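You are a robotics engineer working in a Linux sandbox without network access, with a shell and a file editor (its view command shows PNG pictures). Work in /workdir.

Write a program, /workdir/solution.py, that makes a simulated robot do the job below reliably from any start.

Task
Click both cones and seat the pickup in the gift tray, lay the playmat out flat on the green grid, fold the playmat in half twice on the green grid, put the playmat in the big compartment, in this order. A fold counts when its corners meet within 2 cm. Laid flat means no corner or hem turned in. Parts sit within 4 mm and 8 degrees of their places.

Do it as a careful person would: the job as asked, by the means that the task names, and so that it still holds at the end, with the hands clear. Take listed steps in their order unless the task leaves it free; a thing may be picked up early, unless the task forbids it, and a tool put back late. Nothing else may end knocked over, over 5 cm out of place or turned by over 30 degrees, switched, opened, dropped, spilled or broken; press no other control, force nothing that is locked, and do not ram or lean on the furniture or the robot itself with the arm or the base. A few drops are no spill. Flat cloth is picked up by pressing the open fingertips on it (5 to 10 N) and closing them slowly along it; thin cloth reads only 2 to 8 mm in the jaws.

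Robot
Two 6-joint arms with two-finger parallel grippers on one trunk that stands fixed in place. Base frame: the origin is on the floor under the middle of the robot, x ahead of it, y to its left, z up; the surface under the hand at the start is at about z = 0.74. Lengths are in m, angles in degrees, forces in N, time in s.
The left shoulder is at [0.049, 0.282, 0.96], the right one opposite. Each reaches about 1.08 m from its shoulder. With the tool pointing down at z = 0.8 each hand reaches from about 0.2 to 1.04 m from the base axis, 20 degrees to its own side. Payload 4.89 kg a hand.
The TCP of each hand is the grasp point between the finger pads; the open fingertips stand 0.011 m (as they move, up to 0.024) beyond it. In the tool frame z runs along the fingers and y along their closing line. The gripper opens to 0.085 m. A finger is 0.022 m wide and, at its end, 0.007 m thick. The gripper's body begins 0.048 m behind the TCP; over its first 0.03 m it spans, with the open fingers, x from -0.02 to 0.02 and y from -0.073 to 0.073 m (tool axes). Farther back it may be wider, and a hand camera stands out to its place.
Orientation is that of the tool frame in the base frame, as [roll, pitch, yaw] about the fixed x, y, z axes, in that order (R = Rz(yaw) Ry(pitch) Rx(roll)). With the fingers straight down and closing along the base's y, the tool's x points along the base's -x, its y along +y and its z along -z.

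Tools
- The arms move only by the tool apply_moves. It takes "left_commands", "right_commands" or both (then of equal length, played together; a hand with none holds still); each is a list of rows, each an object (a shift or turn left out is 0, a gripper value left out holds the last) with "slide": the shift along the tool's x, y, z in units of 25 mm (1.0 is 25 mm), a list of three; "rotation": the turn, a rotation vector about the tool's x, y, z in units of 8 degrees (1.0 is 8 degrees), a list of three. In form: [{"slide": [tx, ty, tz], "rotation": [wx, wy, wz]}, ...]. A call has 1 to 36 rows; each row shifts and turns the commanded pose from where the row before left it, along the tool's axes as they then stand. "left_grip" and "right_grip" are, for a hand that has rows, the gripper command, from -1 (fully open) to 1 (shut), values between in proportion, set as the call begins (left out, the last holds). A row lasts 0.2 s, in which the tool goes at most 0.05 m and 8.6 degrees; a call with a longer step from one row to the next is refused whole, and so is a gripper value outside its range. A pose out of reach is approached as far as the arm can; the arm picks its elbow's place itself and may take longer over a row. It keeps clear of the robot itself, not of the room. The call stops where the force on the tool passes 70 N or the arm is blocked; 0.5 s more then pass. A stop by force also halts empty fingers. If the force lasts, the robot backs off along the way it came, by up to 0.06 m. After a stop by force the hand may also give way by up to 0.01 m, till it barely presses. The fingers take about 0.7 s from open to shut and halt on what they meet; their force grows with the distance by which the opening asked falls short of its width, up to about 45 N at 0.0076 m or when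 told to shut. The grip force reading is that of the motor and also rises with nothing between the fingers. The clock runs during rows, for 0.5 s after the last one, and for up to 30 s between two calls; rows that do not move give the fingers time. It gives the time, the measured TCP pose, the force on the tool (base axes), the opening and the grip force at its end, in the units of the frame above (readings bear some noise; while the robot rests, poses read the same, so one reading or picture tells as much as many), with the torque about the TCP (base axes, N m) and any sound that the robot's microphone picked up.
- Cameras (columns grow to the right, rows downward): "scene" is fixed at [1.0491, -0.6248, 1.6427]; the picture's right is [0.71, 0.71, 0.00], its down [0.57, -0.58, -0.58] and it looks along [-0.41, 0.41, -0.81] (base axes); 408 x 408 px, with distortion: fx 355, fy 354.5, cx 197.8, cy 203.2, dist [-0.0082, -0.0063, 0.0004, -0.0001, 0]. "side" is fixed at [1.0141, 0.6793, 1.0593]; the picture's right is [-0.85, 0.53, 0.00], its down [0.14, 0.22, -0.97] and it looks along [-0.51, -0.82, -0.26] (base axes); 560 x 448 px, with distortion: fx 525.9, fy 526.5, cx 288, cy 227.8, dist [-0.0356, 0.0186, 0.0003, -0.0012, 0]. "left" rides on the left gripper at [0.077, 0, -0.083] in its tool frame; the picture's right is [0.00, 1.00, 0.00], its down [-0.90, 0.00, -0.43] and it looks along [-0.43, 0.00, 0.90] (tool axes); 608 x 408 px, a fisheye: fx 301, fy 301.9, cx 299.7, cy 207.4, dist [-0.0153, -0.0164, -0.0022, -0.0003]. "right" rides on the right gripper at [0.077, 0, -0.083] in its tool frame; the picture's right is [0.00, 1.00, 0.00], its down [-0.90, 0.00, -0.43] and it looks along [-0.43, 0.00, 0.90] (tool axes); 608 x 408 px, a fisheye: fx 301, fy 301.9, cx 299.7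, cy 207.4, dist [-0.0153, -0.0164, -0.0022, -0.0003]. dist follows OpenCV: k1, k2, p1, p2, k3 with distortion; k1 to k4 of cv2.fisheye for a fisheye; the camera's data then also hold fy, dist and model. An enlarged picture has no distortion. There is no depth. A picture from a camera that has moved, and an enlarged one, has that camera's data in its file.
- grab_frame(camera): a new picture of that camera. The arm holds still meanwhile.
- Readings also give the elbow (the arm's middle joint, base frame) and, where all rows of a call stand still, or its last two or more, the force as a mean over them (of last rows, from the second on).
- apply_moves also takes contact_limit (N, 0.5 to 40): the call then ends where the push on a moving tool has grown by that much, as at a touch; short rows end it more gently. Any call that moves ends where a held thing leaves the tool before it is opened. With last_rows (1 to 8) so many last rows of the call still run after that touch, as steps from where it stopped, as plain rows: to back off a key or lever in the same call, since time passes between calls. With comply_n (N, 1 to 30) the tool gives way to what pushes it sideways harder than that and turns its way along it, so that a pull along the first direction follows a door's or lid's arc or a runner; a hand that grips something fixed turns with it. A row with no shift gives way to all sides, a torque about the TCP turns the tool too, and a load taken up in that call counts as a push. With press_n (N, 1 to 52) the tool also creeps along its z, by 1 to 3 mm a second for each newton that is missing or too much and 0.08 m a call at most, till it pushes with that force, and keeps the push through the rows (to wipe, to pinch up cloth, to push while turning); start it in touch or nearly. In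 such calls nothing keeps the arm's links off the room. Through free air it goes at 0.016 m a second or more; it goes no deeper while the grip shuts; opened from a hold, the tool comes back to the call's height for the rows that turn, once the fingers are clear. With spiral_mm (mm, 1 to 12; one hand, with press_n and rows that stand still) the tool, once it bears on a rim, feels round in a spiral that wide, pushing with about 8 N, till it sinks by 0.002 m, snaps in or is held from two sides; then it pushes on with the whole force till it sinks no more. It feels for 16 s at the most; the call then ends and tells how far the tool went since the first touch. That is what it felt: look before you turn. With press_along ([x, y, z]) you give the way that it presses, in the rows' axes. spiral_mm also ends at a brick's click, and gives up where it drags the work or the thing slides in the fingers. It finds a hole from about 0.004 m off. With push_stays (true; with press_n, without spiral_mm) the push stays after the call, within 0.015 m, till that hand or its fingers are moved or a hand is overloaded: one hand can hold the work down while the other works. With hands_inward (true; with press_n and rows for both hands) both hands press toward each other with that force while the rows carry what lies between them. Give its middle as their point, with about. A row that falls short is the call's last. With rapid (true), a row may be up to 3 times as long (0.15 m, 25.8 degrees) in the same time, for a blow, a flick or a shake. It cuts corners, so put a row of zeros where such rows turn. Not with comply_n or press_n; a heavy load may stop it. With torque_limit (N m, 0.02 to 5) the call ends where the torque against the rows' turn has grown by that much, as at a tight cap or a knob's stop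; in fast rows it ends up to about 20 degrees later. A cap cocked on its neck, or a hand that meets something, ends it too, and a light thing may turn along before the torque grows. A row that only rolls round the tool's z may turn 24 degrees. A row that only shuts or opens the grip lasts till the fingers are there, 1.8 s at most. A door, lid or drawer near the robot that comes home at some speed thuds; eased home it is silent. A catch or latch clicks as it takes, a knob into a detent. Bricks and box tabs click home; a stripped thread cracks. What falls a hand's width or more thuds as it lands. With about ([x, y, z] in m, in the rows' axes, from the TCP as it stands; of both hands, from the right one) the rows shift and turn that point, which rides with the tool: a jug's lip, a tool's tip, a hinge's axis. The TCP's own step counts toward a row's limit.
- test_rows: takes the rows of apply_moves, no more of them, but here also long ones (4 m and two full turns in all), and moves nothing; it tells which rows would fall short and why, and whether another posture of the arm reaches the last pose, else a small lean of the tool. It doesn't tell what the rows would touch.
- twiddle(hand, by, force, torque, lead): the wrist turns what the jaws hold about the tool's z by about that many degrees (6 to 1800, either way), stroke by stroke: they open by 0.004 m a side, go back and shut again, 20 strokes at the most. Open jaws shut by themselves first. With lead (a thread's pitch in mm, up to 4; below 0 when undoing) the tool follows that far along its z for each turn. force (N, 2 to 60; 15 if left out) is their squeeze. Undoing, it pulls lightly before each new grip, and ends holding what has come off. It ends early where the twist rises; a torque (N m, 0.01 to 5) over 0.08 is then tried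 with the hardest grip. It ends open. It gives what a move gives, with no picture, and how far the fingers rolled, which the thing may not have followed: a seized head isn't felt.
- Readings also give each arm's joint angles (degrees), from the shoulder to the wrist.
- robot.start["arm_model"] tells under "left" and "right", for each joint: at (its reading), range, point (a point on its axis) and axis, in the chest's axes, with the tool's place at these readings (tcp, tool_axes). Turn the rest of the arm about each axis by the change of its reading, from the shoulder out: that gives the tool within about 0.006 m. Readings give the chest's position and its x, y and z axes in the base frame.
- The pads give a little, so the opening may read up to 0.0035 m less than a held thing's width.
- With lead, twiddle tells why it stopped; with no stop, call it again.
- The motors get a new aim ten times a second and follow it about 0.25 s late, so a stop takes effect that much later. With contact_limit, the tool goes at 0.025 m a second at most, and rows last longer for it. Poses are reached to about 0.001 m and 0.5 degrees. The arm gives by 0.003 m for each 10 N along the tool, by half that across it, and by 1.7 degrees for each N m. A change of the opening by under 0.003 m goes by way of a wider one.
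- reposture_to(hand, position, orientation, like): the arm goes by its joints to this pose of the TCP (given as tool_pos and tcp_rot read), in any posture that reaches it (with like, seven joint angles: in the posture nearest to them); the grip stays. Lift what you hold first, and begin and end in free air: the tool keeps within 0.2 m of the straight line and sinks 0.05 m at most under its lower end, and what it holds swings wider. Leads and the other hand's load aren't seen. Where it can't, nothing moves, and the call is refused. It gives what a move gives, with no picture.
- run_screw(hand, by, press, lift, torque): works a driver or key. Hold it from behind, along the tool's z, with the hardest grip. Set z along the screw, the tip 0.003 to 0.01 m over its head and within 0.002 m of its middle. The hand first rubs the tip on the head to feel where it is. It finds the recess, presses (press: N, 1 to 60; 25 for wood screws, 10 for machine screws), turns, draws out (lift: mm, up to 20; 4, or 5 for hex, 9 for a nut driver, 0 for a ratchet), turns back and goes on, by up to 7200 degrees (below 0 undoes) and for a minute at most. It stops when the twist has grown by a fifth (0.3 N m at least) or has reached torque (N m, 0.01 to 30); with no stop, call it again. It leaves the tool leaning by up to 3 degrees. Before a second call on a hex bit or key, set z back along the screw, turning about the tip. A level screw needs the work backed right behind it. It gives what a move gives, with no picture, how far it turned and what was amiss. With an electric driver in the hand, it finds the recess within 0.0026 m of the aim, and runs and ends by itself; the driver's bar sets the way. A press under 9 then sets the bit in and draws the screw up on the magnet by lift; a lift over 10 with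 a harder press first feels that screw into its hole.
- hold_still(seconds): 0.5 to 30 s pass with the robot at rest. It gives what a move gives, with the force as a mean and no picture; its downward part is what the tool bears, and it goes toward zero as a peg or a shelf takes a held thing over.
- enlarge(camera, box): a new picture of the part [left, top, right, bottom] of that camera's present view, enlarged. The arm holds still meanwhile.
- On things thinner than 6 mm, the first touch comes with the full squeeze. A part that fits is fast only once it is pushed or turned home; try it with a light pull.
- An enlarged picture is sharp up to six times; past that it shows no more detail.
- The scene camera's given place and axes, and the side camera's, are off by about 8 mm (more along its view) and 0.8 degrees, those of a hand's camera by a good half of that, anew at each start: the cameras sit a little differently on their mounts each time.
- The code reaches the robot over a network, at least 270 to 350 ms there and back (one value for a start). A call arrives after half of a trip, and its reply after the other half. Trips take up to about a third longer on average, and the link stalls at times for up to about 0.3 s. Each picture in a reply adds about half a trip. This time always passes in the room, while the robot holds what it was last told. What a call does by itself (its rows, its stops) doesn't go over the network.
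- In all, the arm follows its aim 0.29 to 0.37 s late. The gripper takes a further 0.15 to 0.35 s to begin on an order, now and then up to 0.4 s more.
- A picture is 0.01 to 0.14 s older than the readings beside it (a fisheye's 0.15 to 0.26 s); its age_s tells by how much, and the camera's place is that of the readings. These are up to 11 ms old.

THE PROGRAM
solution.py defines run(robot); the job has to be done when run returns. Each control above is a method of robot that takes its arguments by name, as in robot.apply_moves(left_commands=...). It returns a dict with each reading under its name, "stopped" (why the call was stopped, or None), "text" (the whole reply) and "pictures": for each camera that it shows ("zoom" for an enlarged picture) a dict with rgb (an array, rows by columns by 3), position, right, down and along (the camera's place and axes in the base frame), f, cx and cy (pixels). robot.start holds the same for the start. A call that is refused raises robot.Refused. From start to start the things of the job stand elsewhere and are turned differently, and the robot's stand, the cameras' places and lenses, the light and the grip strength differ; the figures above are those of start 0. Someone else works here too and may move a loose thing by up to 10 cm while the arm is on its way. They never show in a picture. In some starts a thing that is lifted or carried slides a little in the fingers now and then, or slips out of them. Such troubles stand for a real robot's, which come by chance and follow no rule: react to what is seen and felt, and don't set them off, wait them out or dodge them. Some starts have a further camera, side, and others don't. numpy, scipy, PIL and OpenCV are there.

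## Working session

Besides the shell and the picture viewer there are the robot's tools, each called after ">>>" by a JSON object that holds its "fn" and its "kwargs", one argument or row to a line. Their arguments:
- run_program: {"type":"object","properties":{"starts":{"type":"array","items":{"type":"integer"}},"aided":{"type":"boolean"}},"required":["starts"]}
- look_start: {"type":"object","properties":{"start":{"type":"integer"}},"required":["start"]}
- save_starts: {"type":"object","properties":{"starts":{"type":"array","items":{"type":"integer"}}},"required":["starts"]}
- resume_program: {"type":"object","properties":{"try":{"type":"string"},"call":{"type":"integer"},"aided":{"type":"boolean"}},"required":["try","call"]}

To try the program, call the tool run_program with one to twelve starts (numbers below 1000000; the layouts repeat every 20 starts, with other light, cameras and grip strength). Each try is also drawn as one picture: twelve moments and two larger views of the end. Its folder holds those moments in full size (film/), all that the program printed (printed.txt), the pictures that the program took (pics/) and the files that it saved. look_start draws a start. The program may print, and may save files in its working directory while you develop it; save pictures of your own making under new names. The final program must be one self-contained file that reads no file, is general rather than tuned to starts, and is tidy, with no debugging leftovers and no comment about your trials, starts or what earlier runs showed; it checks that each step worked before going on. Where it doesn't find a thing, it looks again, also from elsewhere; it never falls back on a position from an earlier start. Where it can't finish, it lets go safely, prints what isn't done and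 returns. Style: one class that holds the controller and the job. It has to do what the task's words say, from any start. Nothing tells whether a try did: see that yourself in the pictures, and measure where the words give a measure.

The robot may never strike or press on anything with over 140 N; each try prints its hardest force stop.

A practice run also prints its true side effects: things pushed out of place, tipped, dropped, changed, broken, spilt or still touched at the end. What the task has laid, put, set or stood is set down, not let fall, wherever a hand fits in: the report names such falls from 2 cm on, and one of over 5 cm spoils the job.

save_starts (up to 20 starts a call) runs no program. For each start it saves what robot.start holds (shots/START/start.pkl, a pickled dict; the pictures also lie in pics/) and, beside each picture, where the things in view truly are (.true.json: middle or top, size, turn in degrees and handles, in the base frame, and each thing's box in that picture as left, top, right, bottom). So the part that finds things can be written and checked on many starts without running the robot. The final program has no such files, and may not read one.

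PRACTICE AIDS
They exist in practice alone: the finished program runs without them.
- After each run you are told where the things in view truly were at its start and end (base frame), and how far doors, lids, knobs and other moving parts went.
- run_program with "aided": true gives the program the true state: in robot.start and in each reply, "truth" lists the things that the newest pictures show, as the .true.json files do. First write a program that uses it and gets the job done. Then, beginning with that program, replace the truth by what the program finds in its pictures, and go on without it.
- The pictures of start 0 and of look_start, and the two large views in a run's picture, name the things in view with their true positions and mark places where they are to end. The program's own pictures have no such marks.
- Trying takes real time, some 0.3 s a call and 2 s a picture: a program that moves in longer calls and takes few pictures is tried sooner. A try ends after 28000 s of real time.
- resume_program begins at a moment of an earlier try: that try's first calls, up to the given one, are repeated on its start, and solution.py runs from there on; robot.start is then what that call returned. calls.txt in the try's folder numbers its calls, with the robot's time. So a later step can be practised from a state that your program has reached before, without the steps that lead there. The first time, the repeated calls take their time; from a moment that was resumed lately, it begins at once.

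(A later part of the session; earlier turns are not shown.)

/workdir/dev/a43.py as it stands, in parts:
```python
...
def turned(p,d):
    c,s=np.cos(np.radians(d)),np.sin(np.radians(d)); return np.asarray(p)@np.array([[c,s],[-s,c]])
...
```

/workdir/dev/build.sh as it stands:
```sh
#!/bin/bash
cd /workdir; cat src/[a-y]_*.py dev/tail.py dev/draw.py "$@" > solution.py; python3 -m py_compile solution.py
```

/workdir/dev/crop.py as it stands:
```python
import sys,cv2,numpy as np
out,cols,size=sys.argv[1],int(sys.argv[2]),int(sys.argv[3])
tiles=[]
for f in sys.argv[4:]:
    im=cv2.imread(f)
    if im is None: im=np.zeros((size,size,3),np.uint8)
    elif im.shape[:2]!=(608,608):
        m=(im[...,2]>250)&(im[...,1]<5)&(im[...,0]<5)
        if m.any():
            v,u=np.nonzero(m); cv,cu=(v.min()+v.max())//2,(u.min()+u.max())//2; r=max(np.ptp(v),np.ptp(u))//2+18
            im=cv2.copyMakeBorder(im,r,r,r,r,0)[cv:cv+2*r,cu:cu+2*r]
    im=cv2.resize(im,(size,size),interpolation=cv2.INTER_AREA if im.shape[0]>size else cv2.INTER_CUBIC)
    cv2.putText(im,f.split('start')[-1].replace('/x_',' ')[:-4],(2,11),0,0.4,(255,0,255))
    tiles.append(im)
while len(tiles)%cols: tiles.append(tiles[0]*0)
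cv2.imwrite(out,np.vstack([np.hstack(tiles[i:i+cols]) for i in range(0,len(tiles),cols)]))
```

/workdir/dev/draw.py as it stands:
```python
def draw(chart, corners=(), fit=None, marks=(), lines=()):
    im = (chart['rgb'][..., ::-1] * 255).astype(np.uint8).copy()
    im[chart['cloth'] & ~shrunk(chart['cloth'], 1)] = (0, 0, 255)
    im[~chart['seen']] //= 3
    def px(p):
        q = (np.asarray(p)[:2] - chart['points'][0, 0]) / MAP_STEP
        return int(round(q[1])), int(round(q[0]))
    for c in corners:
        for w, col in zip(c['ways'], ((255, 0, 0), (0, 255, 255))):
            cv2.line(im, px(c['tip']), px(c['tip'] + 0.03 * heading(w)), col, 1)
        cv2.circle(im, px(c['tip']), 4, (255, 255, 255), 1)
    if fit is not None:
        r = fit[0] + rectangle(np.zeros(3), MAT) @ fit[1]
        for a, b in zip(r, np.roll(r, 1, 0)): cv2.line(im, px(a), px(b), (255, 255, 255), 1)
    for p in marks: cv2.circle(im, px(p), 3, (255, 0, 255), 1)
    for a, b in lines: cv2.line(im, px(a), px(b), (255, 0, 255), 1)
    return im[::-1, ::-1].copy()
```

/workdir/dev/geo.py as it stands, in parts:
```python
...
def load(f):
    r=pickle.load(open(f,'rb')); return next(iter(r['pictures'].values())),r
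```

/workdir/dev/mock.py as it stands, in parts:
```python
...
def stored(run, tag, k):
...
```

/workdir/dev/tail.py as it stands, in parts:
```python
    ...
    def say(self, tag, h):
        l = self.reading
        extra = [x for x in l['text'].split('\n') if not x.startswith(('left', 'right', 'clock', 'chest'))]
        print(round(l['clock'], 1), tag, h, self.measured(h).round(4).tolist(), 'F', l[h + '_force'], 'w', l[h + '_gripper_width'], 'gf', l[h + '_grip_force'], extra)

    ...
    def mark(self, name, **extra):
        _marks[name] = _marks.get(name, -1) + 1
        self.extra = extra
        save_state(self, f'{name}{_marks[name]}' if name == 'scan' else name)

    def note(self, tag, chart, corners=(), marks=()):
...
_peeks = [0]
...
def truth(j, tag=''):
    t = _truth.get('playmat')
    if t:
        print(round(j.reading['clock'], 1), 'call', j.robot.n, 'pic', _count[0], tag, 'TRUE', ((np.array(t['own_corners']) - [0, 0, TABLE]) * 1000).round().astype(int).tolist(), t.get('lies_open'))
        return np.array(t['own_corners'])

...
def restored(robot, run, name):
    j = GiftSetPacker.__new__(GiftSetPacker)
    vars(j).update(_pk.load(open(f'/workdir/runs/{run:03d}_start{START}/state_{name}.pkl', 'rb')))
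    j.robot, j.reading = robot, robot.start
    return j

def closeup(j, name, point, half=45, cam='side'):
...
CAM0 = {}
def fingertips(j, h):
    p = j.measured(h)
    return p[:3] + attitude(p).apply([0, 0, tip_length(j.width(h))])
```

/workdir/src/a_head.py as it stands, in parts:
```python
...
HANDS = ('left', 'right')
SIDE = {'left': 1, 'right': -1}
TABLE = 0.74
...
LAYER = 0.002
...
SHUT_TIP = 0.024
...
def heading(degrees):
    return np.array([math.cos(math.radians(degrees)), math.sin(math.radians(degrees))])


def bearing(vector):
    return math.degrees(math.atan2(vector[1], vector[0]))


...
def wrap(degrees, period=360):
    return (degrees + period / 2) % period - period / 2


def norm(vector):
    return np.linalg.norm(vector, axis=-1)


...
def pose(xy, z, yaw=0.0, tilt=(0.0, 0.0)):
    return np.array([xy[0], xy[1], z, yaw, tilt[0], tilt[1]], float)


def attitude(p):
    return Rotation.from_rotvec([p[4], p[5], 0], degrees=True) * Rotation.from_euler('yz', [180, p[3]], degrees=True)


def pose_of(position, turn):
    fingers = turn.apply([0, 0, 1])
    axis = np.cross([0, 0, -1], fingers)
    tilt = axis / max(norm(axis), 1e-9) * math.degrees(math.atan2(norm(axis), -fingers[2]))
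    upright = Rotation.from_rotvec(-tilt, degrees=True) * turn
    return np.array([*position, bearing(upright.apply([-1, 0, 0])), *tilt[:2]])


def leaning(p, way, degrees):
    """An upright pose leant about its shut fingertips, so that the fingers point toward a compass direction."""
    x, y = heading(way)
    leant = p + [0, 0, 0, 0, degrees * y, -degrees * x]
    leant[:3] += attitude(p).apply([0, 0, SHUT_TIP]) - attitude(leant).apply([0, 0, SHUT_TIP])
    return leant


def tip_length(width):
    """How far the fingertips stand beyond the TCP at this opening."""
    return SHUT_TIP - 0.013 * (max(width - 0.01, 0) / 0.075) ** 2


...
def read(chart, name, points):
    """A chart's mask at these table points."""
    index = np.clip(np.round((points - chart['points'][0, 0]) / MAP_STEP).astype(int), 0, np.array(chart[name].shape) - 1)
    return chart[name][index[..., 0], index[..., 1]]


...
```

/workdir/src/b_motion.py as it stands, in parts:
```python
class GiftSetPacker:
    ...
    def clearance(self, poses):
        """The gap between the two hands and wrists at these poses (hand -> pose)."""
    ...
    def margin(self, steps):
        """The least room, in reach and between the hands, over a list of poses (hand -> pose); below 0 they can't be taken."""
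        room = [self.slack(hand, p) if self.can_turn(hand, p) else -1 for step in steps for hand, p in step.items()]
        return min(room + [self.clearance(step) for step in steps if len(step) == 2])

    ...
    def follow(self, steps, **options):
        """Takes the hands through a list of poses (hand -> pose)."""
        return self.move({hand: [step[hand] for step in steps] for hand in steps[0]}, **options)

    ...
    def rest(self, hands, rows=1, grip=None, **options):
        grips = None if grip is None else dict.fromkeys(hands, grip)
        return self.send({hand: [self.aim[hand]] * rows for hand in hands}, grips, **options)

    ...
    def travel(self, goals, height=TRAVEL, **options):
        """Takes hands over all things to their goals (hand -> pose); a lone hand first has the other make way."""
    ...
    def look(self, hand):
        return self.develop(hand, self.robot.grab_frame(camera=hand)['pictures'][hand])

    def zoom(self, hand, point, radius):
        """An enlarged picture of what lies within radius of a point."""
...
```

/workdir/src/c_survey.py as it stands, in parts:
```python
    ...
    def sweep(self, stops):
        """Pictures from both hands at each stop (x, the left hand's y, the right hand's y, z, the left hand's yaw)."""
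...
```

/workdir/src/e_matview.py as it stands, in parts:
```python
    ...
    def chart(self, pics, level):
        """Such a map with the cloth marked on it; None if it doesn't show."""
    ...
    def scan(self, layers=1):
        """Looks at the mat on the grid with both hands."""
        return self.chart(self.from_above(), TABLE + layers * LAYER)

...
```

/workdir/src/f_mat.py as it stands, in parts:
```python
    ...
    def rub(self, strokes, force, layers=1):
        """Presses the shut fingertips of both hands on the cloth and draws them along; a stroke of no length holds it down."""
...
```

View /workdir/view/a.png

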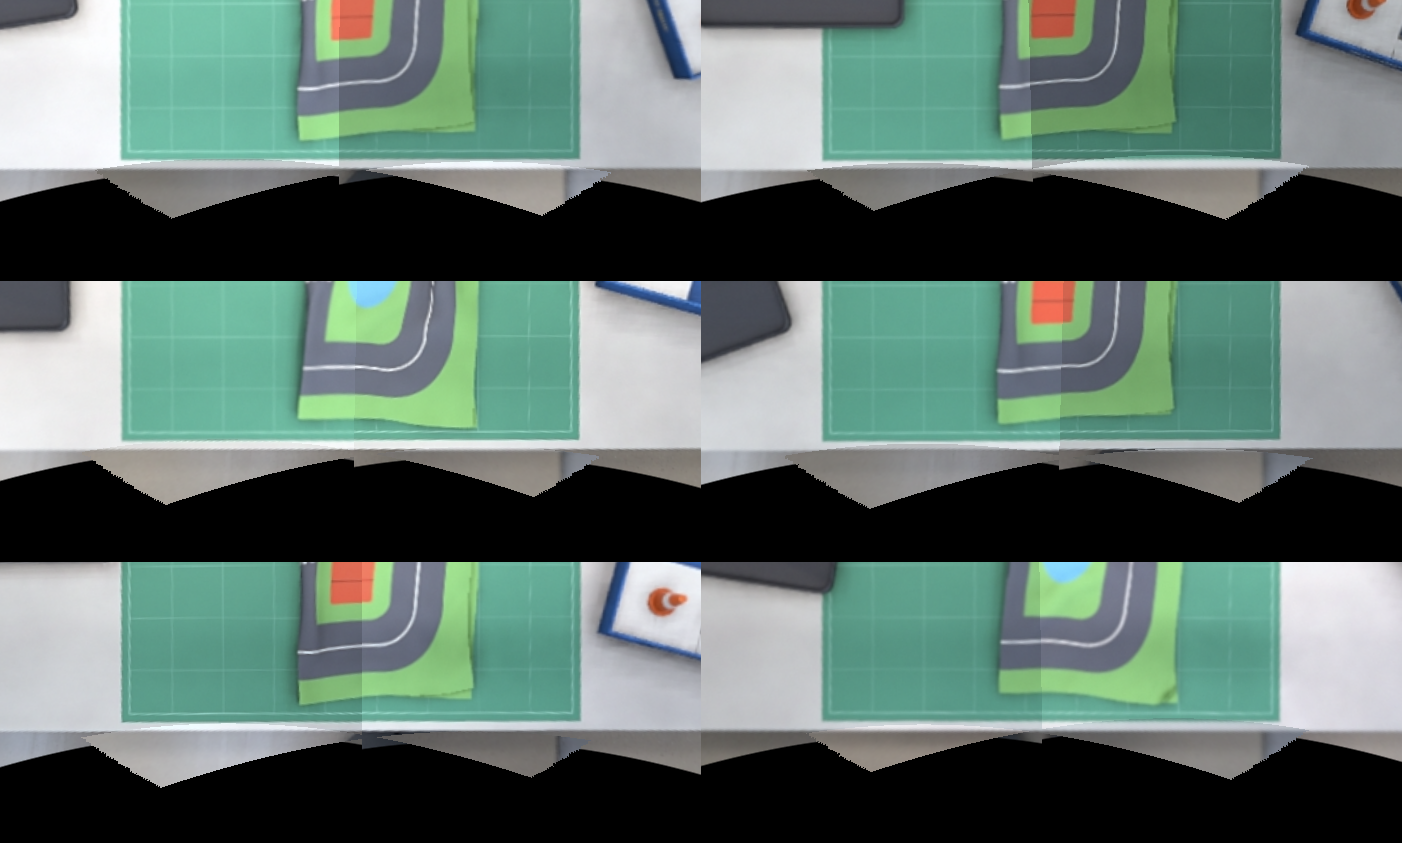

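```bash
cd /workdir && cat > dev/e36.py <<'E'
def probe(j, steps):
    kw = {}
    for hand in steps[0]:
        path = [s[hand] for s in steps]
        rows = []
        for a, b in zip([j.aim[hand], *path], path):
            back = attitude(a).inv()
            rows.append({'slide': (back.apply(b[:3] - a[:3]) / 0.025).tolist(), 'rotation': ((back * attitude(b)).as_rotvec(degrees=True) / 8).round(9).tolist()})
        kw[hand + '_commands'] = rows
    return j.robot.test_rows(**kw)['text']

def jaws(j, ys, x, z, lean, opening, splay=0):
    """Poses with the lower fingertip's inner edge at (x, y, z)."""
    out = {}
    for hand in ys:
        way = -SIDE[hand] * splay
        p = leaning(pose((x, ys[hand]), TABLE + z + SHUT_TIP, way - 90 * SIDE[hand]), way, lean)
        up = np.r_[heading(way) * math.cos(math.radians(lean)), math.sin(math.radians(lean))]
        p[:3] += opening / 2 * up + (SHUT_TIP - tip_length(opening)) * attitude(p).apply([0, 0, 1])
        out[hand] = p
    return out

def hands_shot(j, tag):
    for h in HANDS:
        _peeks[0] += 1
        pic = j.zoom(h, j.fingertips(h), 0.055)
        cv2.imwrite(f'x_{_peeks[0]:02d}_{tag}_{h}.png', (pic['rgb'][..., ::-1] * 255).astype(np.uint8))

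def near_scan(j, layers=2):
    x, y = j.grid[:2]
    return j.chart(j.sweep([(x - 0.1, y + 0.1, y - 0.16, TABLE + 0.3, 0)]), TABLE + layers * LAYER)

@logged
def run(robot):
    j = restored(robot, 41, 'fold1')
    CAM0['side'] = robot.grab_frame(camera='side')['pictures']['side']
    edge = j.grid[0] - 0.22
    for ex, y in ((0.33, -0.07), (0.38, -0.02), (0.38, -0.17), (0.48, -0.02)):
        for lean in (45, 55, 70):
            ys = {'left': y + 0.071, 'right': y - 0.071}
            steps = [jaws(j, ys, ex - 0.04, 0.15, 0, 0.05), jaws(j, ys, ex - 0.04, 0.02, lean, 0.05), jaws(j, ys, ex - 0.04, -0.02, lean, 0.05), jaws(j, ys, ex - 0.005, -0.02, lean, 0.05)]
            print(ex, y, lean, round(j.margin(steps), 3), probe(j, steps)[:400])
    ch = near_scan(j); j.note('before', ch)
    tips = j.tips(ch, 180)
    strokes = []
    for side, tip in tips.items():
        at = tip + [0.045, 0.022 * side]
        strokes.append((at, at + [edge - 0.024 - tip[0], 0]))
    j.rub(strokes, 4, 2)
    ch = near_scan(j); j.note('slid', ch)
    j.mark('slid', chart=ch)
    closeup(j, 'slid', (edge, tips[1][1] + 0.09, TABLE), 60)
E
dev/build.sh dev/e36.py; grep "STATE fold1" runs/041_start{24,29,39}/log.txt
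```

```text
runs/041_start24/log.txt:STATE fold1 call 196 clock 377.9 wall 704
runs/041_start29/log.txt:STATE fold1 call 184 clock 366.6 wall 761
runs/041_start39/log.txt:STATE fold1 call 196 clock 389.5 wall 717
```

>>> {"fn": "resume_program", "kwargs": {
  "try": "041_start24",
  "call": 196,
  "aided": true
}}

```text
start 24: the program ran to its end; ended at 401 s after 25 calls; force stops 0; side effects: none; picture: runs/042_start24/film.png
truly, at the start (base frame, m): gift tray middle [0.599, -0.481, 0.76], turned -149.0 degrees; mini pickup middle [0.625, 0.15, 0.753], turned -100.0 degrees; traffic cone middle [0.472, 0.492, 0.76], turned 62.0 degrees; traffic cone middle [0.623, 0.017, 0.76], turned -91.0 degrees; playmat middle [0.78, 0.327, 0.76], its own corners [[0.709, 0.421, 0.745], [0.726, 0.243, 0.746], [0.852, 0.232, 0.778], [0.84, 0.421, 0.745]], 29% lying open; green grid top [0.6, 0.01, 0.74], turned 90.0 degrees; big compartment top [0.619, -0.514, 0.744], turned -149.0 degrees; mat tray middle [0.779, 0.33, 0.757], turned -90.0 degrees; toy tray middle [0.507, 0.379, 0.746], turned -70.0 degrees; supply switch middle [0.741, 0.67, 0.815], turned to -12.0 degrees (shut -12.0, open 12.0); red plug middle [0.545, 0.582, 0.746], turned 0.0 degrees; green plug middle [0.595, 0.607, 0.746], turned 0.0 degrees; yellow plug middle [0.445, 0.577, 0.746], turned 0.0 degrees; black plug middle [0.495, 0.625, 0.746], turned 0.0 degrees
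truly, at the end (base frame, m): gift tray middle [0.597, -0.482, 0.76], turned -149.0 degrees; mini pickup middle [0.54, -0.384, 0.775], turned -149.0 degrees; traffic cone middle [0.472, -0.424, 0.79], turned 136.0 degrees; traffic cone middle [0.605, -0.344, 0.79], turned -91.0 degrees; playmat middle [0.507, -0.034, 0.742], its own corners [[0.657, -0.134, 0.742], [0.651, -0.129, 0.741], [0.355, -0.107, 0.734], [0.36, -0.11, 0.739]], 51% lying open; green grid top [0.6, 0.01, 0.74], turned 90.0 degrees; big compartment top [0.617, -0.515, 0.744], turned -149.0 degrees; toy tray middle [0.507, 0.379, 0.746], turned -70.0 degrees
truly, parts that move: supply switch turns from -12 (shut) to 12 (open) degrees: -12 at the start, -12 to -12 on the way, -12 at the end
```

```bash
cd /workdir; cat runs/042_start24/log.txt | cut -c1-420; ls runs/042_start24; tail -5 runs/042_start24/calls.txt | cut -c1-200
```

```text
0.33 -0.07 45 0.006 right hand would fall short: row 4 (row 4: the arm would meet the robot's body; short by 0.034 m and 0.0 degrees; no clear posture reaches the last pose from here; it does with the tool turned by [-11.0, 0.0, -11.0] degrees about the base axes)
0.33 -0.07 55 0.006 left hand would fall short: row 3, 4 (row 3: the arm would meet the robot's body; short by 0.029 m and 0.0 degrees; no clear posture reaches the last pose from here; it does with the tool turned by [0.0, 15.0, 0.0] degrees about the base axes)
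right hand would fall short: row 3, 4 (row 3: the arm would meet the robot's body; short by 0.041 m and 0.0 degrees; no clear posture reaches the last pose 
0.33 -0.07 70 0.006 left hand would fall short: row 2, 3, 4 (row 2: the arm would meet the robot's body; short by 0.017 m and 10.0 degrees; no clear posture reaches the last pose from here; it does with the tool turned by [0.0, 30.0, 0.0] degrees about the base axes)
right hand would fall short: row 2, 3, 4 (row 2: the arm would meet the robot's body; short by 0.021 m and 12.0 degrees; no clear posture reaches the la
0.38 -0.02 45 0.006 every row is in reach
0.38 -0.02 55 0.006 left hand would fall short: row 3, 4 (row 3: the arm would meet the robot's body; short by 0.031 m and 0.0 degrees; no clear posture reaches the last pose from here; it does with the tool turned by [0.0, 15.0, 0.0] degrees about the base axes)
right hand would fall short: row 3, 4 (row 3: the arm would meet the robot's body; short by 0.037 m and 0.0 degrees; no clear posture reaches the last pose 
0.38 -0.02 70 0.006 left hand would fall short: row 2, 3, 4 (row 2: the arm would meet the robot's body; short by 0.018 m and 10.0 degrees; no clear posture reaches the last pose from here; it does with the tool turned by [0.0, 30.0, 0.0] degrees about the base axes)
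right hand would fall short: row 2, 3 (row 2: the arm would meet the robot's body; short by 0.02 m and 11.0 degrees; no clear posture reaches the last p
0.38 -0.17 45 0.006 right hand would fall short: row 2, 3, 4 (row 2: the arm would meet the robot's body; short by 0.057 m and 21.0 degrees; no clear posture reaches the last pose from here; it does with the tool turned by [0.0, -15.0, 0.0] degrees about the base axes)
0.38 -0.17 55 0.006 left hand would fall short: row 3, 4 (row 3: the arm would meet the robot's body; short by 0.016 m and 0.0 degrees; no clear posture reaches the last pose from here; it does with the tool turned by [0.0, 15.0, 0.0] degrees about the base axes)
right hand would fall short: row 2, 3, 4 (row 2: the arm would meet the robot's body; short by 0.066 m and 30.0 degrees; another posture of the arm reaches 
0.38 -0.17 70 0.006 left hand would fall short: row 2, 3, 4 (row 2: the arm would meet the robot's body; short by 0.014 m and 8.0 degrees; no clear posture reaches the last pose from here; it does with the tool turned by [0.0, 30.0, 0.0] degrees about the base axes)
right hand would fall short: row 2, 3, 4 (row 2: the arm would meet the robot's body; short by 0.078 m and 44.0 degrees; no clear posture reaches the las
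0.48 -0.02 45 0.006 every row is in reach
0.48 -0.02 55 0.006 left hand would fall short: row 3, 4 (row 3: the arm would meet the robot's body; short by 0.038 m and 0.0 degrees; another posture of the arm reaches the last pose)
right hand would fall short: row 3, 4 (row 3: the arm would meet the robot's body; short by 0.04 m and 0.0 degrees; another posture of the arm reaches the last pose)
0.48 -0.02 70 0.006 left hand would fall short: row 2, 3, 4 (row 2: the arm would meet the robot's body; short by 0.02 m and 11.0 degrees; no clear posture reaches the last pose from here; it does with the tool turned by [4.0, -11.0, 10.0] degrees about the base axes)
right hand would fall short: row 2, 3, 4 (row 2: the arm would meet the robot's body; short by 0.021 m and 12.0 degrees; no clear posture reaches the l
384.5 call 16 pic 2 before TRUE [[719, -116, 2], [712, -113, 1], [416, -110, 1], [422, -113, 3]] 0.52
     gaps {'AB': 8, 'AC': 303, 'AD': 297, 'BC': 296, 'BD': 290, 'CD': 7}
384.5 rub [[[0.463, -0.087], [0.401, -0.087]], [[0.455, 0.041], [0.401, 0.041]]] {'left': array([  4., -10.,  -1.]), 'right': array([ 4., 10.,  1.])}
394.9 rubbed left [0.4021, 0.0438, 0.7666, 3.8825, -9.9634, -0.8777] F [0.9, -1.0, 4.6] w 0.0025 gf 0.0 []
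394.9 rubbed right [0.4011, -0.0905, 0.7674, 3.918, 10.2896, 0.5032] F [2.0, -0.7, 3.1] w 0.0034 gf 0.0 []
399.3 call 24 pic 4 slid TRUE [[657, -134, 2], [651, -129, 1], [355, -107, -6], [360, -110, -1]] 0.51
     gaps {'AB': 8, 'AC': 303, 'AD': 298, 'BC': 297, 'BD': 292, 'CD': 8}
STATE slid call 24 clock 399.3 wall 632
wall 634 Tue Dec 22 22:37:00 2026
calls.txt
film
film.png
log.txt
p001.pkl
p002.pkl
p003.pkl
p004.pkl
pics
printed.txt
solution.py
state_slid.pkl
x_01_before.png
x_02_slid.png
x_03_slid.png
217 396.5 s apply_moves
218 399.3 s apply_moves
219 399.6 s grab_frame
220 400.0 s grab_frame
221 400.7 s enlarge
```

```bash
cd /workdir && python3 dev/crop.py view/a.png 3 500 runs/042_start24/x_0*.png; python3 - <<'E'
import pickle,numpy as np
np.set_printoptions(suppress=True,linewidth=200,precision=3)
s=pickle.load(open('/workdir/shots/0/start.pkl','rb'))
for k,v in s['arm_model']['right'].items(): print(k,np.array(v).tolist())
E
```

```text
at [-6.24, 3.96, 0.0, 94.83, 98.78, 90.01, -6.26]
range [[-170.0, 170.0], [-95.0, 112.0], [0.0, 0.0], [2.0, 164.0], [-66.0, 273.0], [-170.0, 170.0], [-175.0, 175.0]]
point [[0.06, -0.42, 0.0], [0.075, -0.2828, 0.0], [0.075, -0.2828, 0.0], [0.0899, -0.4162, 0.424], [0.475, -0.4583, 0.3641], [0.4888, -0.3321, 0.3641], [0.5882, -0.3429, 0.2641]]
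axis [[0.0, 0.0, 1.0], [0.1086, 0.9941, 0.0], [0.0, 0.0, 0.0], [0.1086, 0.9941, 0.0], [-0.1086, -0.9941, 0.0], [-0.9941, 0.1086, 0.0001], [-0.0001, -0.0001, -1.0]]
slides [False, False, False, False, False, False, False]
tcp [0.5882, -0.343, 0.122]
tool_axes [[-1.0, -0.0004, 0.0001], [-0.0004, 1.0, -0.0001], [-0.0001, -0.0001, -1.0]]
```

View /workdir/view/a.png

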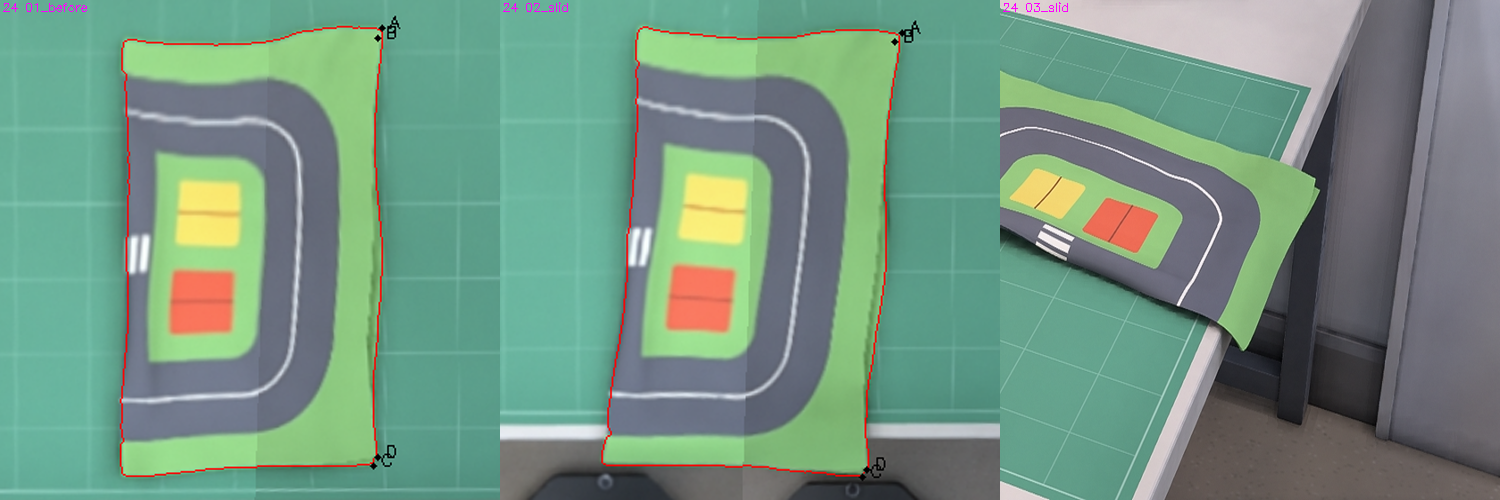

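```bash
cd /workdir
python3 - <<'E'
s=open('dev/e36.py').read()
head=s[:s.index('@logged')]
open('dev/e37.py','w').write(head+'''
def to_edge(j, ch, layers, over=0.024):
    edge = j.grid[0] - 0.22
    strokes = []
    for side, tip in j.tips(ch, 180).items():
        at = tip + [0.045, 0.022 * side]
        strokes.append((at, at + [edge - over - tip[0], 0]))
    j.rub(strokes, 4, layers)

def clamp(j, ys, lean):
    edge = j.grid[0] - 0.22
    at = lambda x, z, w: jaws(j, ys, edge + x, z, lean, w)
    j.travel(at(-0.034, 0.05, 0.075), TABLE + 0.1, grips=dict.fromkeys(ys, 0.075))
    j.follow([at(-0.034, -0.026, 0.075), at(-0.013, -0.026, 0.075)], speed=0.1, settle=2)
    hands_shot(j, 'under')
    j.follow([at(-0.012, -0.008, 0.075), at(-0.005, 0.001, 0.075)], speed=0.05, settle=2)
    hands_shot(j, 'raised')
    for w in (0.05, 0.025, 0):
        j.follow([at(-0.004, 0.002, w)], speed=0.04, grips=dict.fromkeys(ys, w), settle=3)
    for h in ys: j.say('clamped', h)
    hands_shot(j, 'clamped')
    closeup(j, 'clamped', (edge, np.mean(list(ys.values())), TABLE + 0.02), 70)

@logged
def run(robot):
    j = restored(robot, 41, 'fold1')
    CAM0['side'] = robot.grab_frame(camera='side')['pictures']['side']
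    edge = j.grid[0] - 0.22
    for ex, y in ((0.33, -0.12), (0.33, -0.06), (0.33, 0.06), (0.38, -0.17), (0.38, -0.11)):
        for lean in (25, 30, 35, 40):
            ys = {'left': y + 0.071, 'right': y - 0.071}
            steps = [jaws(j, ys, ex - 0.034, 0.15, 0, 0.075), jaws(j, ys, ex - 0.034, 0.05, lean, 0.075), jaws(j, ys, ex - 0.034, -0.026, lean, 0.075), jaws(j, ys, ex - 0.004, 0.002, lean, 0)]
            print(ex, y, lean, probe(j, steps)[:110].replace('\\n', ' '))
    ch = near_scan(j)
    to_edge(j, ch, 2)
    ch = near_scan(j); j.note('slid', ch)
    near, far = j.tips(ch, 180), j.tips(ch, 0)
    print('near', near, 'far', far)
    mid = (near[1] + near[-1]) / 2
    ys = {'left': mid[1] + 0.071, 'right': mid[1] - 0.071}
    clamp(j, ys, 32)
    start = np.array([edge - 0.004, mid[1]])
    depth = edge - mid[0]
    turn = wrap(bearing(far[1] - far[-1]) - 90)
    end = (far[1] + far[-1]) / 2 - depth * heading(turn)
    D = norm(end - start)
    def at(run, z, lean, w=0):
        middle, way = start + run * (end - start), turn * min(run, 1)
        return {h: leaning(pose(middle + SIDE[h] * 0.071 * heading(way + 90), TABLE + z + SHUT_TIP, way - 90 * SIDE[h]), way, lean) for h in HANDS}
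    j.follow([at(0.18, 0.2 * D, 20), at(0.45, 0.45 * D, 5)], speed=0.1, settle=2)
    closeup(j, 'mid', (*(start + end) / 2, TABLE + 0.06), 100); truth(j, 'mid')
    j.follow([at(0.65, 0.42 * D, -10), at(0.87, 0.26 * D, -25), at(0.97, 0.04, -35)], speed=0.1, settle=2)
    closeup(j, 'late', (*(start + 3 * end) / 4, TABLE + 0.03), 80); truth(j, 'late')
    hands_shot(j, 'late')
    j.follow([at(1.0, 0.012, -35)], speed=0.06, settle=2)
    closeup(j, 'down', (*(start + 3 * end) / 4, TABLE + 0.03), 80); truth(j, 'down')
    hands_shot(j, 'down')
    j.rest(HANDS, grip=0.014)
    j.follow([at(1 + 0.03 / D, 0.05, -35), at(1 + 0.03 / D, 0.09, -10)], speed=0.08, settle=1)
    closeup(j, 'free', (*(start + 3 * end) / 4, TABLE + 0.02), 70); truth(j, 'free')
    ch = j.scan(3); j.note('fold2', ch)
''')
E
dev/build.sh dev/e37.py
```

```text
(no output)
```

>>> {"fn": "resume_program", "kwargs": {
  "try": "041_start24",
  "call": 196,
  "aided": true
}}

```text
start 24: the program ran to its end; ended at 443 s after 61 calls; force stops 0; side effects: none; picture: runs/043_start24/film.png
truly, at the start (base frame, m): gift tray middle [0.599, -0.481, 0.76], turned -149.0 degrees; mini pickup middle [0.625, 0.15, 0.753], turned -100.0 degrees; traffic cone middle [0.472, 0.492, 0.76], turned 62.0 degrees; traffic cone middle [0.623, 0.017, 0.76], turned -91.0 degrees; playmat middle [0.78, 0.327, 0.76], its own corners [[0.709, 0.421, 0.745], [0.726, 0.243, 0.746], [0.852, 0.232, 0.778], [0.84, 0.421, 0.745]], 29% lying open; green grid top [0.6, 0.01, 0.74], turned 90.0 degrees; big compartment top [0.619, -0.514, 0.744], turned -149.0 degrees; mat tray middle [0.779, 0.33, 0.757], turned -90.0 degrees; toy tray middle [0.507, 0.379, 0.746], turned -70.0 degrees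; supply switch middle [0.741, 0.67, 0.815], turned to -12.0 degrees (shut -12.0, open 12.0); red plug middle [0.545, 0.582, 0.746], turned 0.0 degrees; green plug middle [0.595, 0.607, 0.746], turned 0.0 degrees; yellow plug middle [0.445, 0.577, 0.746], turned 0.0 degrees; black plug middle [0.495, 0.625, 0.746], turned 0.0 degrees
truly, at the end (base frame, m): gift tray middle [0.597, -0.482, 0.76], turned -149.0 degrees; mini pickup middle [0.54, -0.384, 0.775], turned -149.0 degrees; traffic cone middle [0.472, -0.424, 0.79], turned 136.0 degrees; traffic cone middle [0.605, -0.344, 0.79], turned -91.0 degrees; playmat middle [0.591, -0.039, 0.745], its own corners [[0.661, -0.121, 0.742], [0.653, -0.117, 0.741], [0.658, -0.131, 0.744], [0.663, -0.132, 0.742]], 29% lying open; green grid top [0.6, 0.01, 0.74], turned 90.0 degrees; big compartment top [0.617, -0.515, 0.744], turned -149.0 degrees; toy tray middle [0.507, 0.379, 0.746], turned -70.0 degrees; mat tray middle [0.779, 0.33, 0.757], turned -90.0 degrees
truly, parts that move: supply switch turns from -12 (shut) to 12 (open) degrees: -12 at the start, -12 to -12 on the way, -12 at the end
```

```bash
cd /workdir; cat runs/043_start24/log.txt | cut -c1-200; python3 dev/crop.py view/a.png 5 380 runs/043_start24/x_*.png
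```

```text
0.33 -0.12 25 every row is in reach
0.33 -0.12 30 right hand would fall short: row 2, 3, 4 (row 2: the arm would meet the robot's body; short by 0.008 m and 3.0
0.33 -0.12 35 right hand would fall short: row 2, 3, 4 (row 2: the arm would meet the robot's body; short by 0.015 m and 7.0
0.33 -0.12 40 right hand would fall short: row 2, 3, 4 (row 2: the arm would meet the robot's body; short by 0.022 m and 11.
0.33 -0.06 25 every row is in reach
0.33 -0.06 30 every row is in reach
0.33 -0.06 35 every row is in reach
0.33 -0.06 40 every row is in reach
0.33 0.06 25 every row is in reach
0.33 0.06 30 every row is in reach
0.33 0.06 35 every row is in reach
0.33 0.06 40 every row is in reach
0.38 -0.17 25 right hand would fall short: row 4 (row 4: the arm would meet the robot's body; short by 0.007 m and 0.0 degre
0.38 -0.17 30 right hand would fall short: row 2, 3, 4 (row 2: the arm would meet the robot's body; short by 0.011 m and 4.0
0.38 -0.17 35 right hand would fall short: row 2, 3, 4 (row 2: the arm would meet the robot's body; short by 0.018 m and 8.0
0.38 -0.17 40 right hand would fall short: row 2, 3, 4 (row 2: the arm would meet the robot's body; short by 0.025 m and 13.
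0.38 -0.11 25 every row is in reach
0.38 -0.11 30 every row is in reach
0.38 -0.11 35 every row is in reach
0.38 -0.11 40 every row is in reach
386.8 rub [[[0.464, -0.087], [0.401, -0.087]], [[0.455, 0.04], [0.401, 0.04]]] {'left': array([  4., -10.,  -1.]), 'right': array([ 4., 10.,  1.])}
397.3 rubbed left [0.4018, 0.0427, 0.7667, 3.7825, -9.9649, -0.8603] F [1.0, -0.1, 4.8] w 0.0029 gf 0.1 []
397.3 rubbed right [0.4012, -0.0913, 0.7667, 3.8265, 10.0975, 0.3731] F [1.7, -0.7, 5.7] w 0.002 gf 0.1 []
401.6 call 32 pic 4 slid TRUE [[661, -130, 2], [655, -126, 1], [358, -108, -2], [363, -111, 2]] 0.51
     gaps {'AB': 7, 'AC': 304, 'AD': 299, 'BC': 298, 'BD': 292, 'CD': 7}
near {1: array([ 0.35946389, -0.10782808]), -1: array([0.36345318, 0.0669925 ])} far {1: array([0.65984908, 0.04723071]), -1: array([ 0.65942063, -0.12781999])}
419.9 clamped left [0.363, 0.0502, 0.7627, -90.0712, -0.1453, -32.0998] F [0.3, 0.1, -0.2] w 0.0092 gf 36.5 []
419.9 clamped right [0.3632, -0.0909, 0.7647, 90.0, 0.0, -32.4] F [1.2, 1.2, 6.9] w 0.0033 gf 38.5 []
424.6 call 47 pic 10 mid TRUE [[656, -121, 2], [650, -118, 1], [493, -118, 132], [494, -119, 133]] 0.3
428.6 call 49 pic 10 late TRUE [[661, -121, 2], [654, -117, 1], [642, -129, 54], [642, -130, 53]] 0.25
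431.8 call 53 pic 12 down TRUE [[661, -120, 3], [654, -117, 1], [651, -129, 25], [651, -130, 24]] 0.25
437.3 call 58 pic 14 free TRUE [[661, -121, 2], [653, -117, 1], [658, -131, 4], [663, -132, 2]] 0.29
441.7 call 61 pic 16 fold2 TRUE [[661, -121, 2], [653, -117, 1], [658, -131, 4], [663, -132, 2]] 0.29
     gaps {'AB': 9, 'AC': 11, 'AD': 11, 'BC': 15, 'BD': 18, 'CD': 5}
wall 132 Tue Dec 22 23:02:27 2026
```

View /workdir/view/a.png

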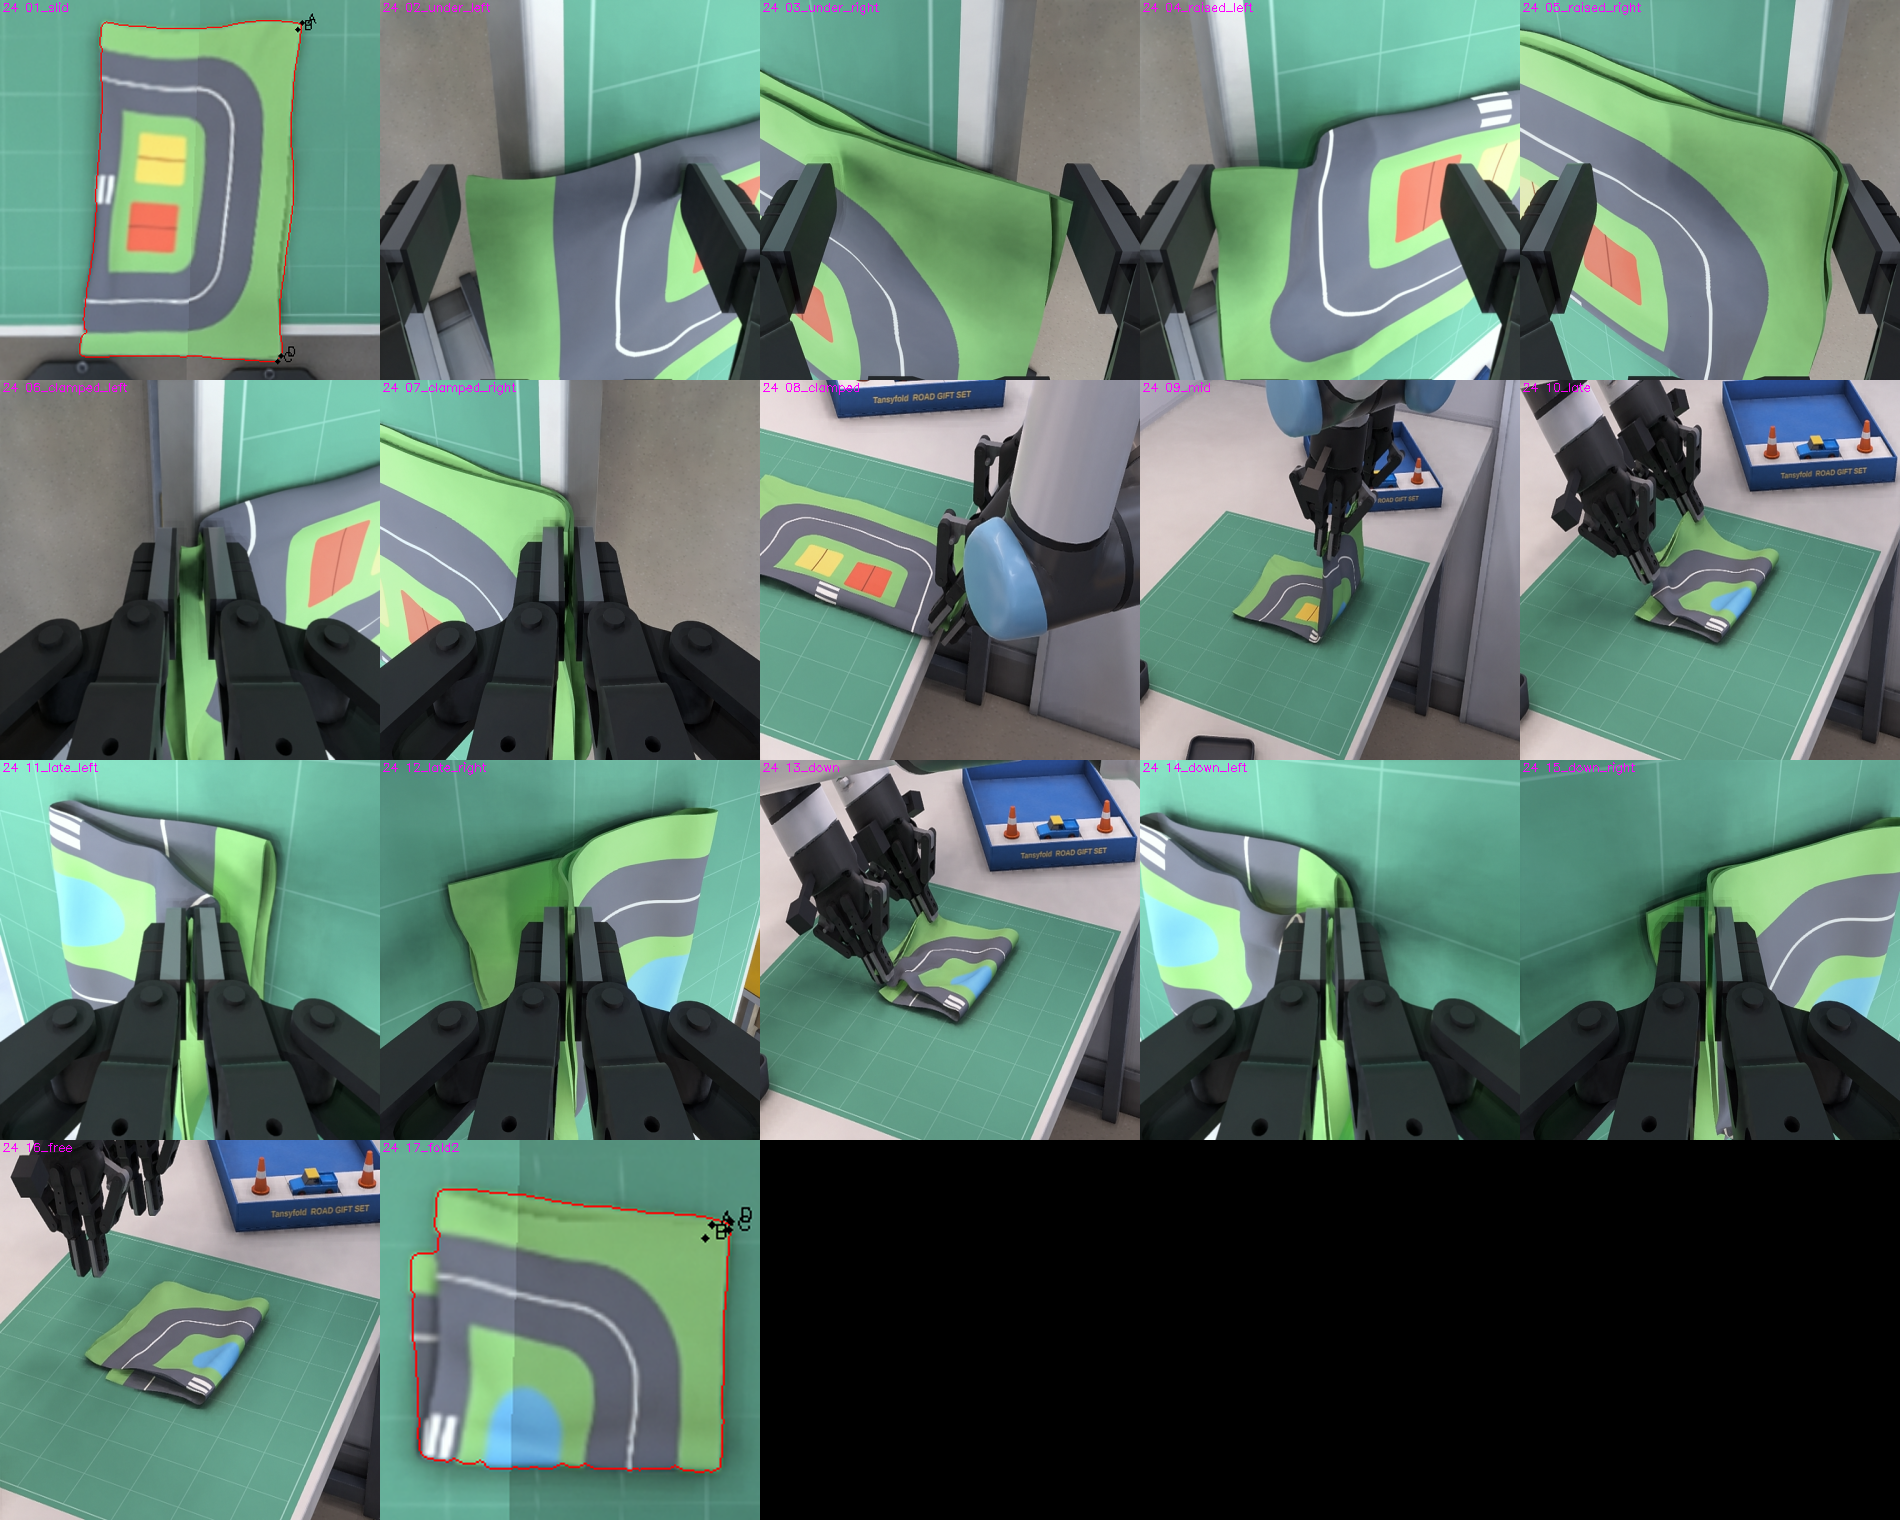

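```bash
cd /workdir
python3 - <<'E'
s=open('dev/e37.py').read()
head=s[:s.index('def jaws')]
open('dev/edge.py','w').write(head+'''
def slanted(tip, way, side, lean, splay=0, opening=0):
    x, y = heading(way)
    turn = Rotation.from_rotvec(lean * np.array([y, -x, 0]), degrees=True) * attitude(leaning(pose((0, 0), 0, way - 90 * side), way - 90 * side, splay))
    up = np.r_[heading(way) * math.cos(math.radians(lean)), math.sin(math.radians(lean))]
    return pose_of(np.array(tip) + [0, 0, TABLE] + opening / 2 * up - turn.apply([0, 0, tip_length(opening)]), turn)

def hands_shot(j, tag, hands=HANDS):
    for h in hands:
        _peeks[0] += 1
        pic = j.zoom(h, j.fingertips(h), 0.055)
        cv2.imwrite(f'x_{_peeks[0]:02d}_{tag}_{h}.png', (pic['rgb'][..., ::-1] * 255).astype(np.uint8))

def near_scan(j, layers=2):
    x, y = j.grid[:2]
    return j.chart(j.sweep([(x - 0.1, y + 0.1, y - 0.16, TABLE + 0.3, 0)]), TABLE + layers * LAYER)

def to_edge(j, ch, layers, over=0.024):
    edge = j.grid[0] - 0.22
    strokes = []
    for side, tip in j.tips(ch, 180).items():
        at = tip + [0.045, 0.022 * side]
        strokes.append((at, at + [edge - over - tip[0], 0]))
    j.rub(strokes, 4, layers)

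def clamp(j, ys, leans, splay, over, shots=('left',)):
    edge = j.grid[0] - 0.22
    def at(share, w, back=0, z=None):
        out = {}
        for h in ys:
            lean = leans[h]
            theta = math.radians(-15 + share * (105 - lean))
            hem = over * np.array([-math.cos(theta), math.sin(theta)])
            tip = hem + (over - 0.002) * np.array([math.sin(math.radians(lean)), -math.cos(math.radians(lean))]) + [-0.003, 0.001]
            out[h] = slanted((edge + tip[0] - back, ys[h], tip[1] if z is None else z), 0, SIDE[h], lean, splay, w)
        return out
    j.travel(at(0, 0.075, 0.022, 0.05), TABLE + 0.1, grips=dict.fromkeys(ys, 0.075))
    j.follow([at(0, 0.075, 0.022), at(0, 0.075)], speed=0.1, settle=2)
    hands_shot(j, 'under', shots)
    j.follow([at(0.3, 0.075), at(0.6, 0.075)], speed=0.05, settle=2)
    hands_shot(j, 'raised', shots)
    for share, w in ((0.7, 0.05), (0.85, 0.028), (1, 0.014), (1, 0)):
        j.follow([at(share, w)], speed=0.04, grips=dict.fromkeys(ys, w), settle=3)
        if w < 0.03: hands_shot(j, f'w{w * 1000:.0f}', shots if w else ys)
    for h in ys: j.say('clamped', h)

def fold_over(j, ch, insets, leans, splay, over):
    edge = j.grid[0] - 0.22
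    near = j.tips(ch, 180)
    corners = {'left': near[-1], 'right': near[1]}
    ys = {h: corners[h][1] - SIDE[h] * insets[h] for h in HANDS}
    clamp(j, ys, leans, splay, over)
    depth = {h: edge - corners[h][0] - 0.002 for h in HANDS}
    starts = {h: np.array([edge - 0.003, ys[h]]) for h in HANDS}
    def aim(ch):
        far = j.tips(ch, 0)
        turn = wrap(bearing(far[1] - far[-1]) - 90)
        right = far[-1] + turned((-depth['right'], insets['right']), turn)
        return {'right': right, 'left': right + turned((depth['right'] - depth['left'], ys['left'] - ys['right']), turn)}, turn, far
    ends, turn, far = aim(ch)
    D = norm(ends['right'] - starts['right'])
    def at(run, z, lean):
        return {h: slanted((*(starts[h] + run * (ends[h] - starts[h])), z), turn * min(run, 1), SIDE[h], lean, splay) for h in HANDS}
    j.follow([at(0.18, 0.19 * D, 20), at(0.45, 0.44 * D, 5), at(0.6, 0.43 * D, -5)], speed=0.1, settle=2)
    ch = j.chart([j.look(h) for h in HANDS], TABLE + 2 * LAYER); j.note('mid', ch)
    before = far
    ends, turn, far = aim(ch)
    print('far moved', {s: ((far[s] - before[s]) * 1000).round().tolist() for s in far}, 'turn', turn, 'depth', depth)
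    j.follow([at(0.87, 0.26 * D, -25), at(0.97, 0.04, -35), at(1.0, 0.012, -35)], speed=0.09, settle=2)
    closeup(j, 'down', (*(ends['left'] + ends['right']) / 2 - [0.05, 0], TABLE + 0.03), 80); truth(j, 'down')
    j.rest(HANDS, grip=0.014)
    j.follow([at(1 + 0.03 / D, 0.05, -35), at(1 + 0.03 / D, 0.09, -10)], speed=0.08, settle=1)
    closeup(j, 'free', (*(ends['left'] + ends['right']) / 2 - [0.05, 0], TABLE + 0.02), 70); truth(j, 'free')
    ch = j.scan(3); j.note('fold2', ch)
    return ch
''')
open('dev/e38.py','w').write('''
@logged
def run(robot):
    j = restored(robot, 41, 'fold1')
    CAM0['side'] = robot.grab_frame(camera='side')['pictures']['side']
    ch = near_scan(j)
    to_edge(j, ch, 2, 0.027)
    ch = near_scan(j); j.note('slid', ch)
    ch = fold_over(j, ch, {'left': 0.042, 'right': 0.018}, {'left': 44, 'right': 34}, 8, 0.026)
    j.mark('fold2', chart=ch)
''')
E
dev/build.sh dev/edge.py dev/e38.py; python3 - <<'E'
exec(open('/workdir/dev/mock.py').read())
j,ch=stored('041_start24','fold1',0)
for sp in (0,5,8,12):
  for gap in (0.1,0.115,0.13):
    print(sp,gap,[round(j.clearance({h:slanted((0.38,SIDE[h]*gap/2,0),0,SIDE[h],l[h],sp) for h in HANDS}),3) for l in ({'left':44,'right':34},{'left':0,'right':0},{'left':-35,'right':-35})])
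print(slanted((0.38,0,0),0,1,44,8).round(3),slanted((0.38,0,0),0,-1,-35,8).round(3))
E
```

```text
0 0.1 [np.float64(-0.018), np.float64(-0.036), np.float64(-0.036)]
0 0.115 [np.float64(-0.011), np.float64(-0.021), np.float64(-0.021)]
0 0.13 [np.float64(0.001), np.float64(-0.006), np.float64(-0.006)]
5 0.1 [np.float64(-0.003), np.float64(-0.011), np.float64(-0.011)]
5 0.115 [np.float64(0.01), np.float64(0.004), np.float64(0.004)]
5 0.13 [np.float64(0.023), np.float64(0.019), np.float64(0.019)]
8 0.1 [np.float64(0.01), np.float64(0.004), np.float64(0.004)]
8 0.115 [np.float64(0.023), np.float64(0.019), np.float64(0.019)]
8 0.13 [np.float64(0.038), np.float64(0.034), np.float64(0.034)]
12 0.1 [np.float64(0.028), np.float64(0.024), np.float64(0.024)]
12 0.115 [np.float64(0.043), np.float64(0.039), np.float64(0.039)]
12 0.13 [np.float64(0.057), np.float64(0.054), np.float64(0.054)]
[  0.363   0.003   0.757 -93.237  -8.839 -43.689] [ 0.394 -0.003  0.759 87.474  8.517 34.76 ]
```

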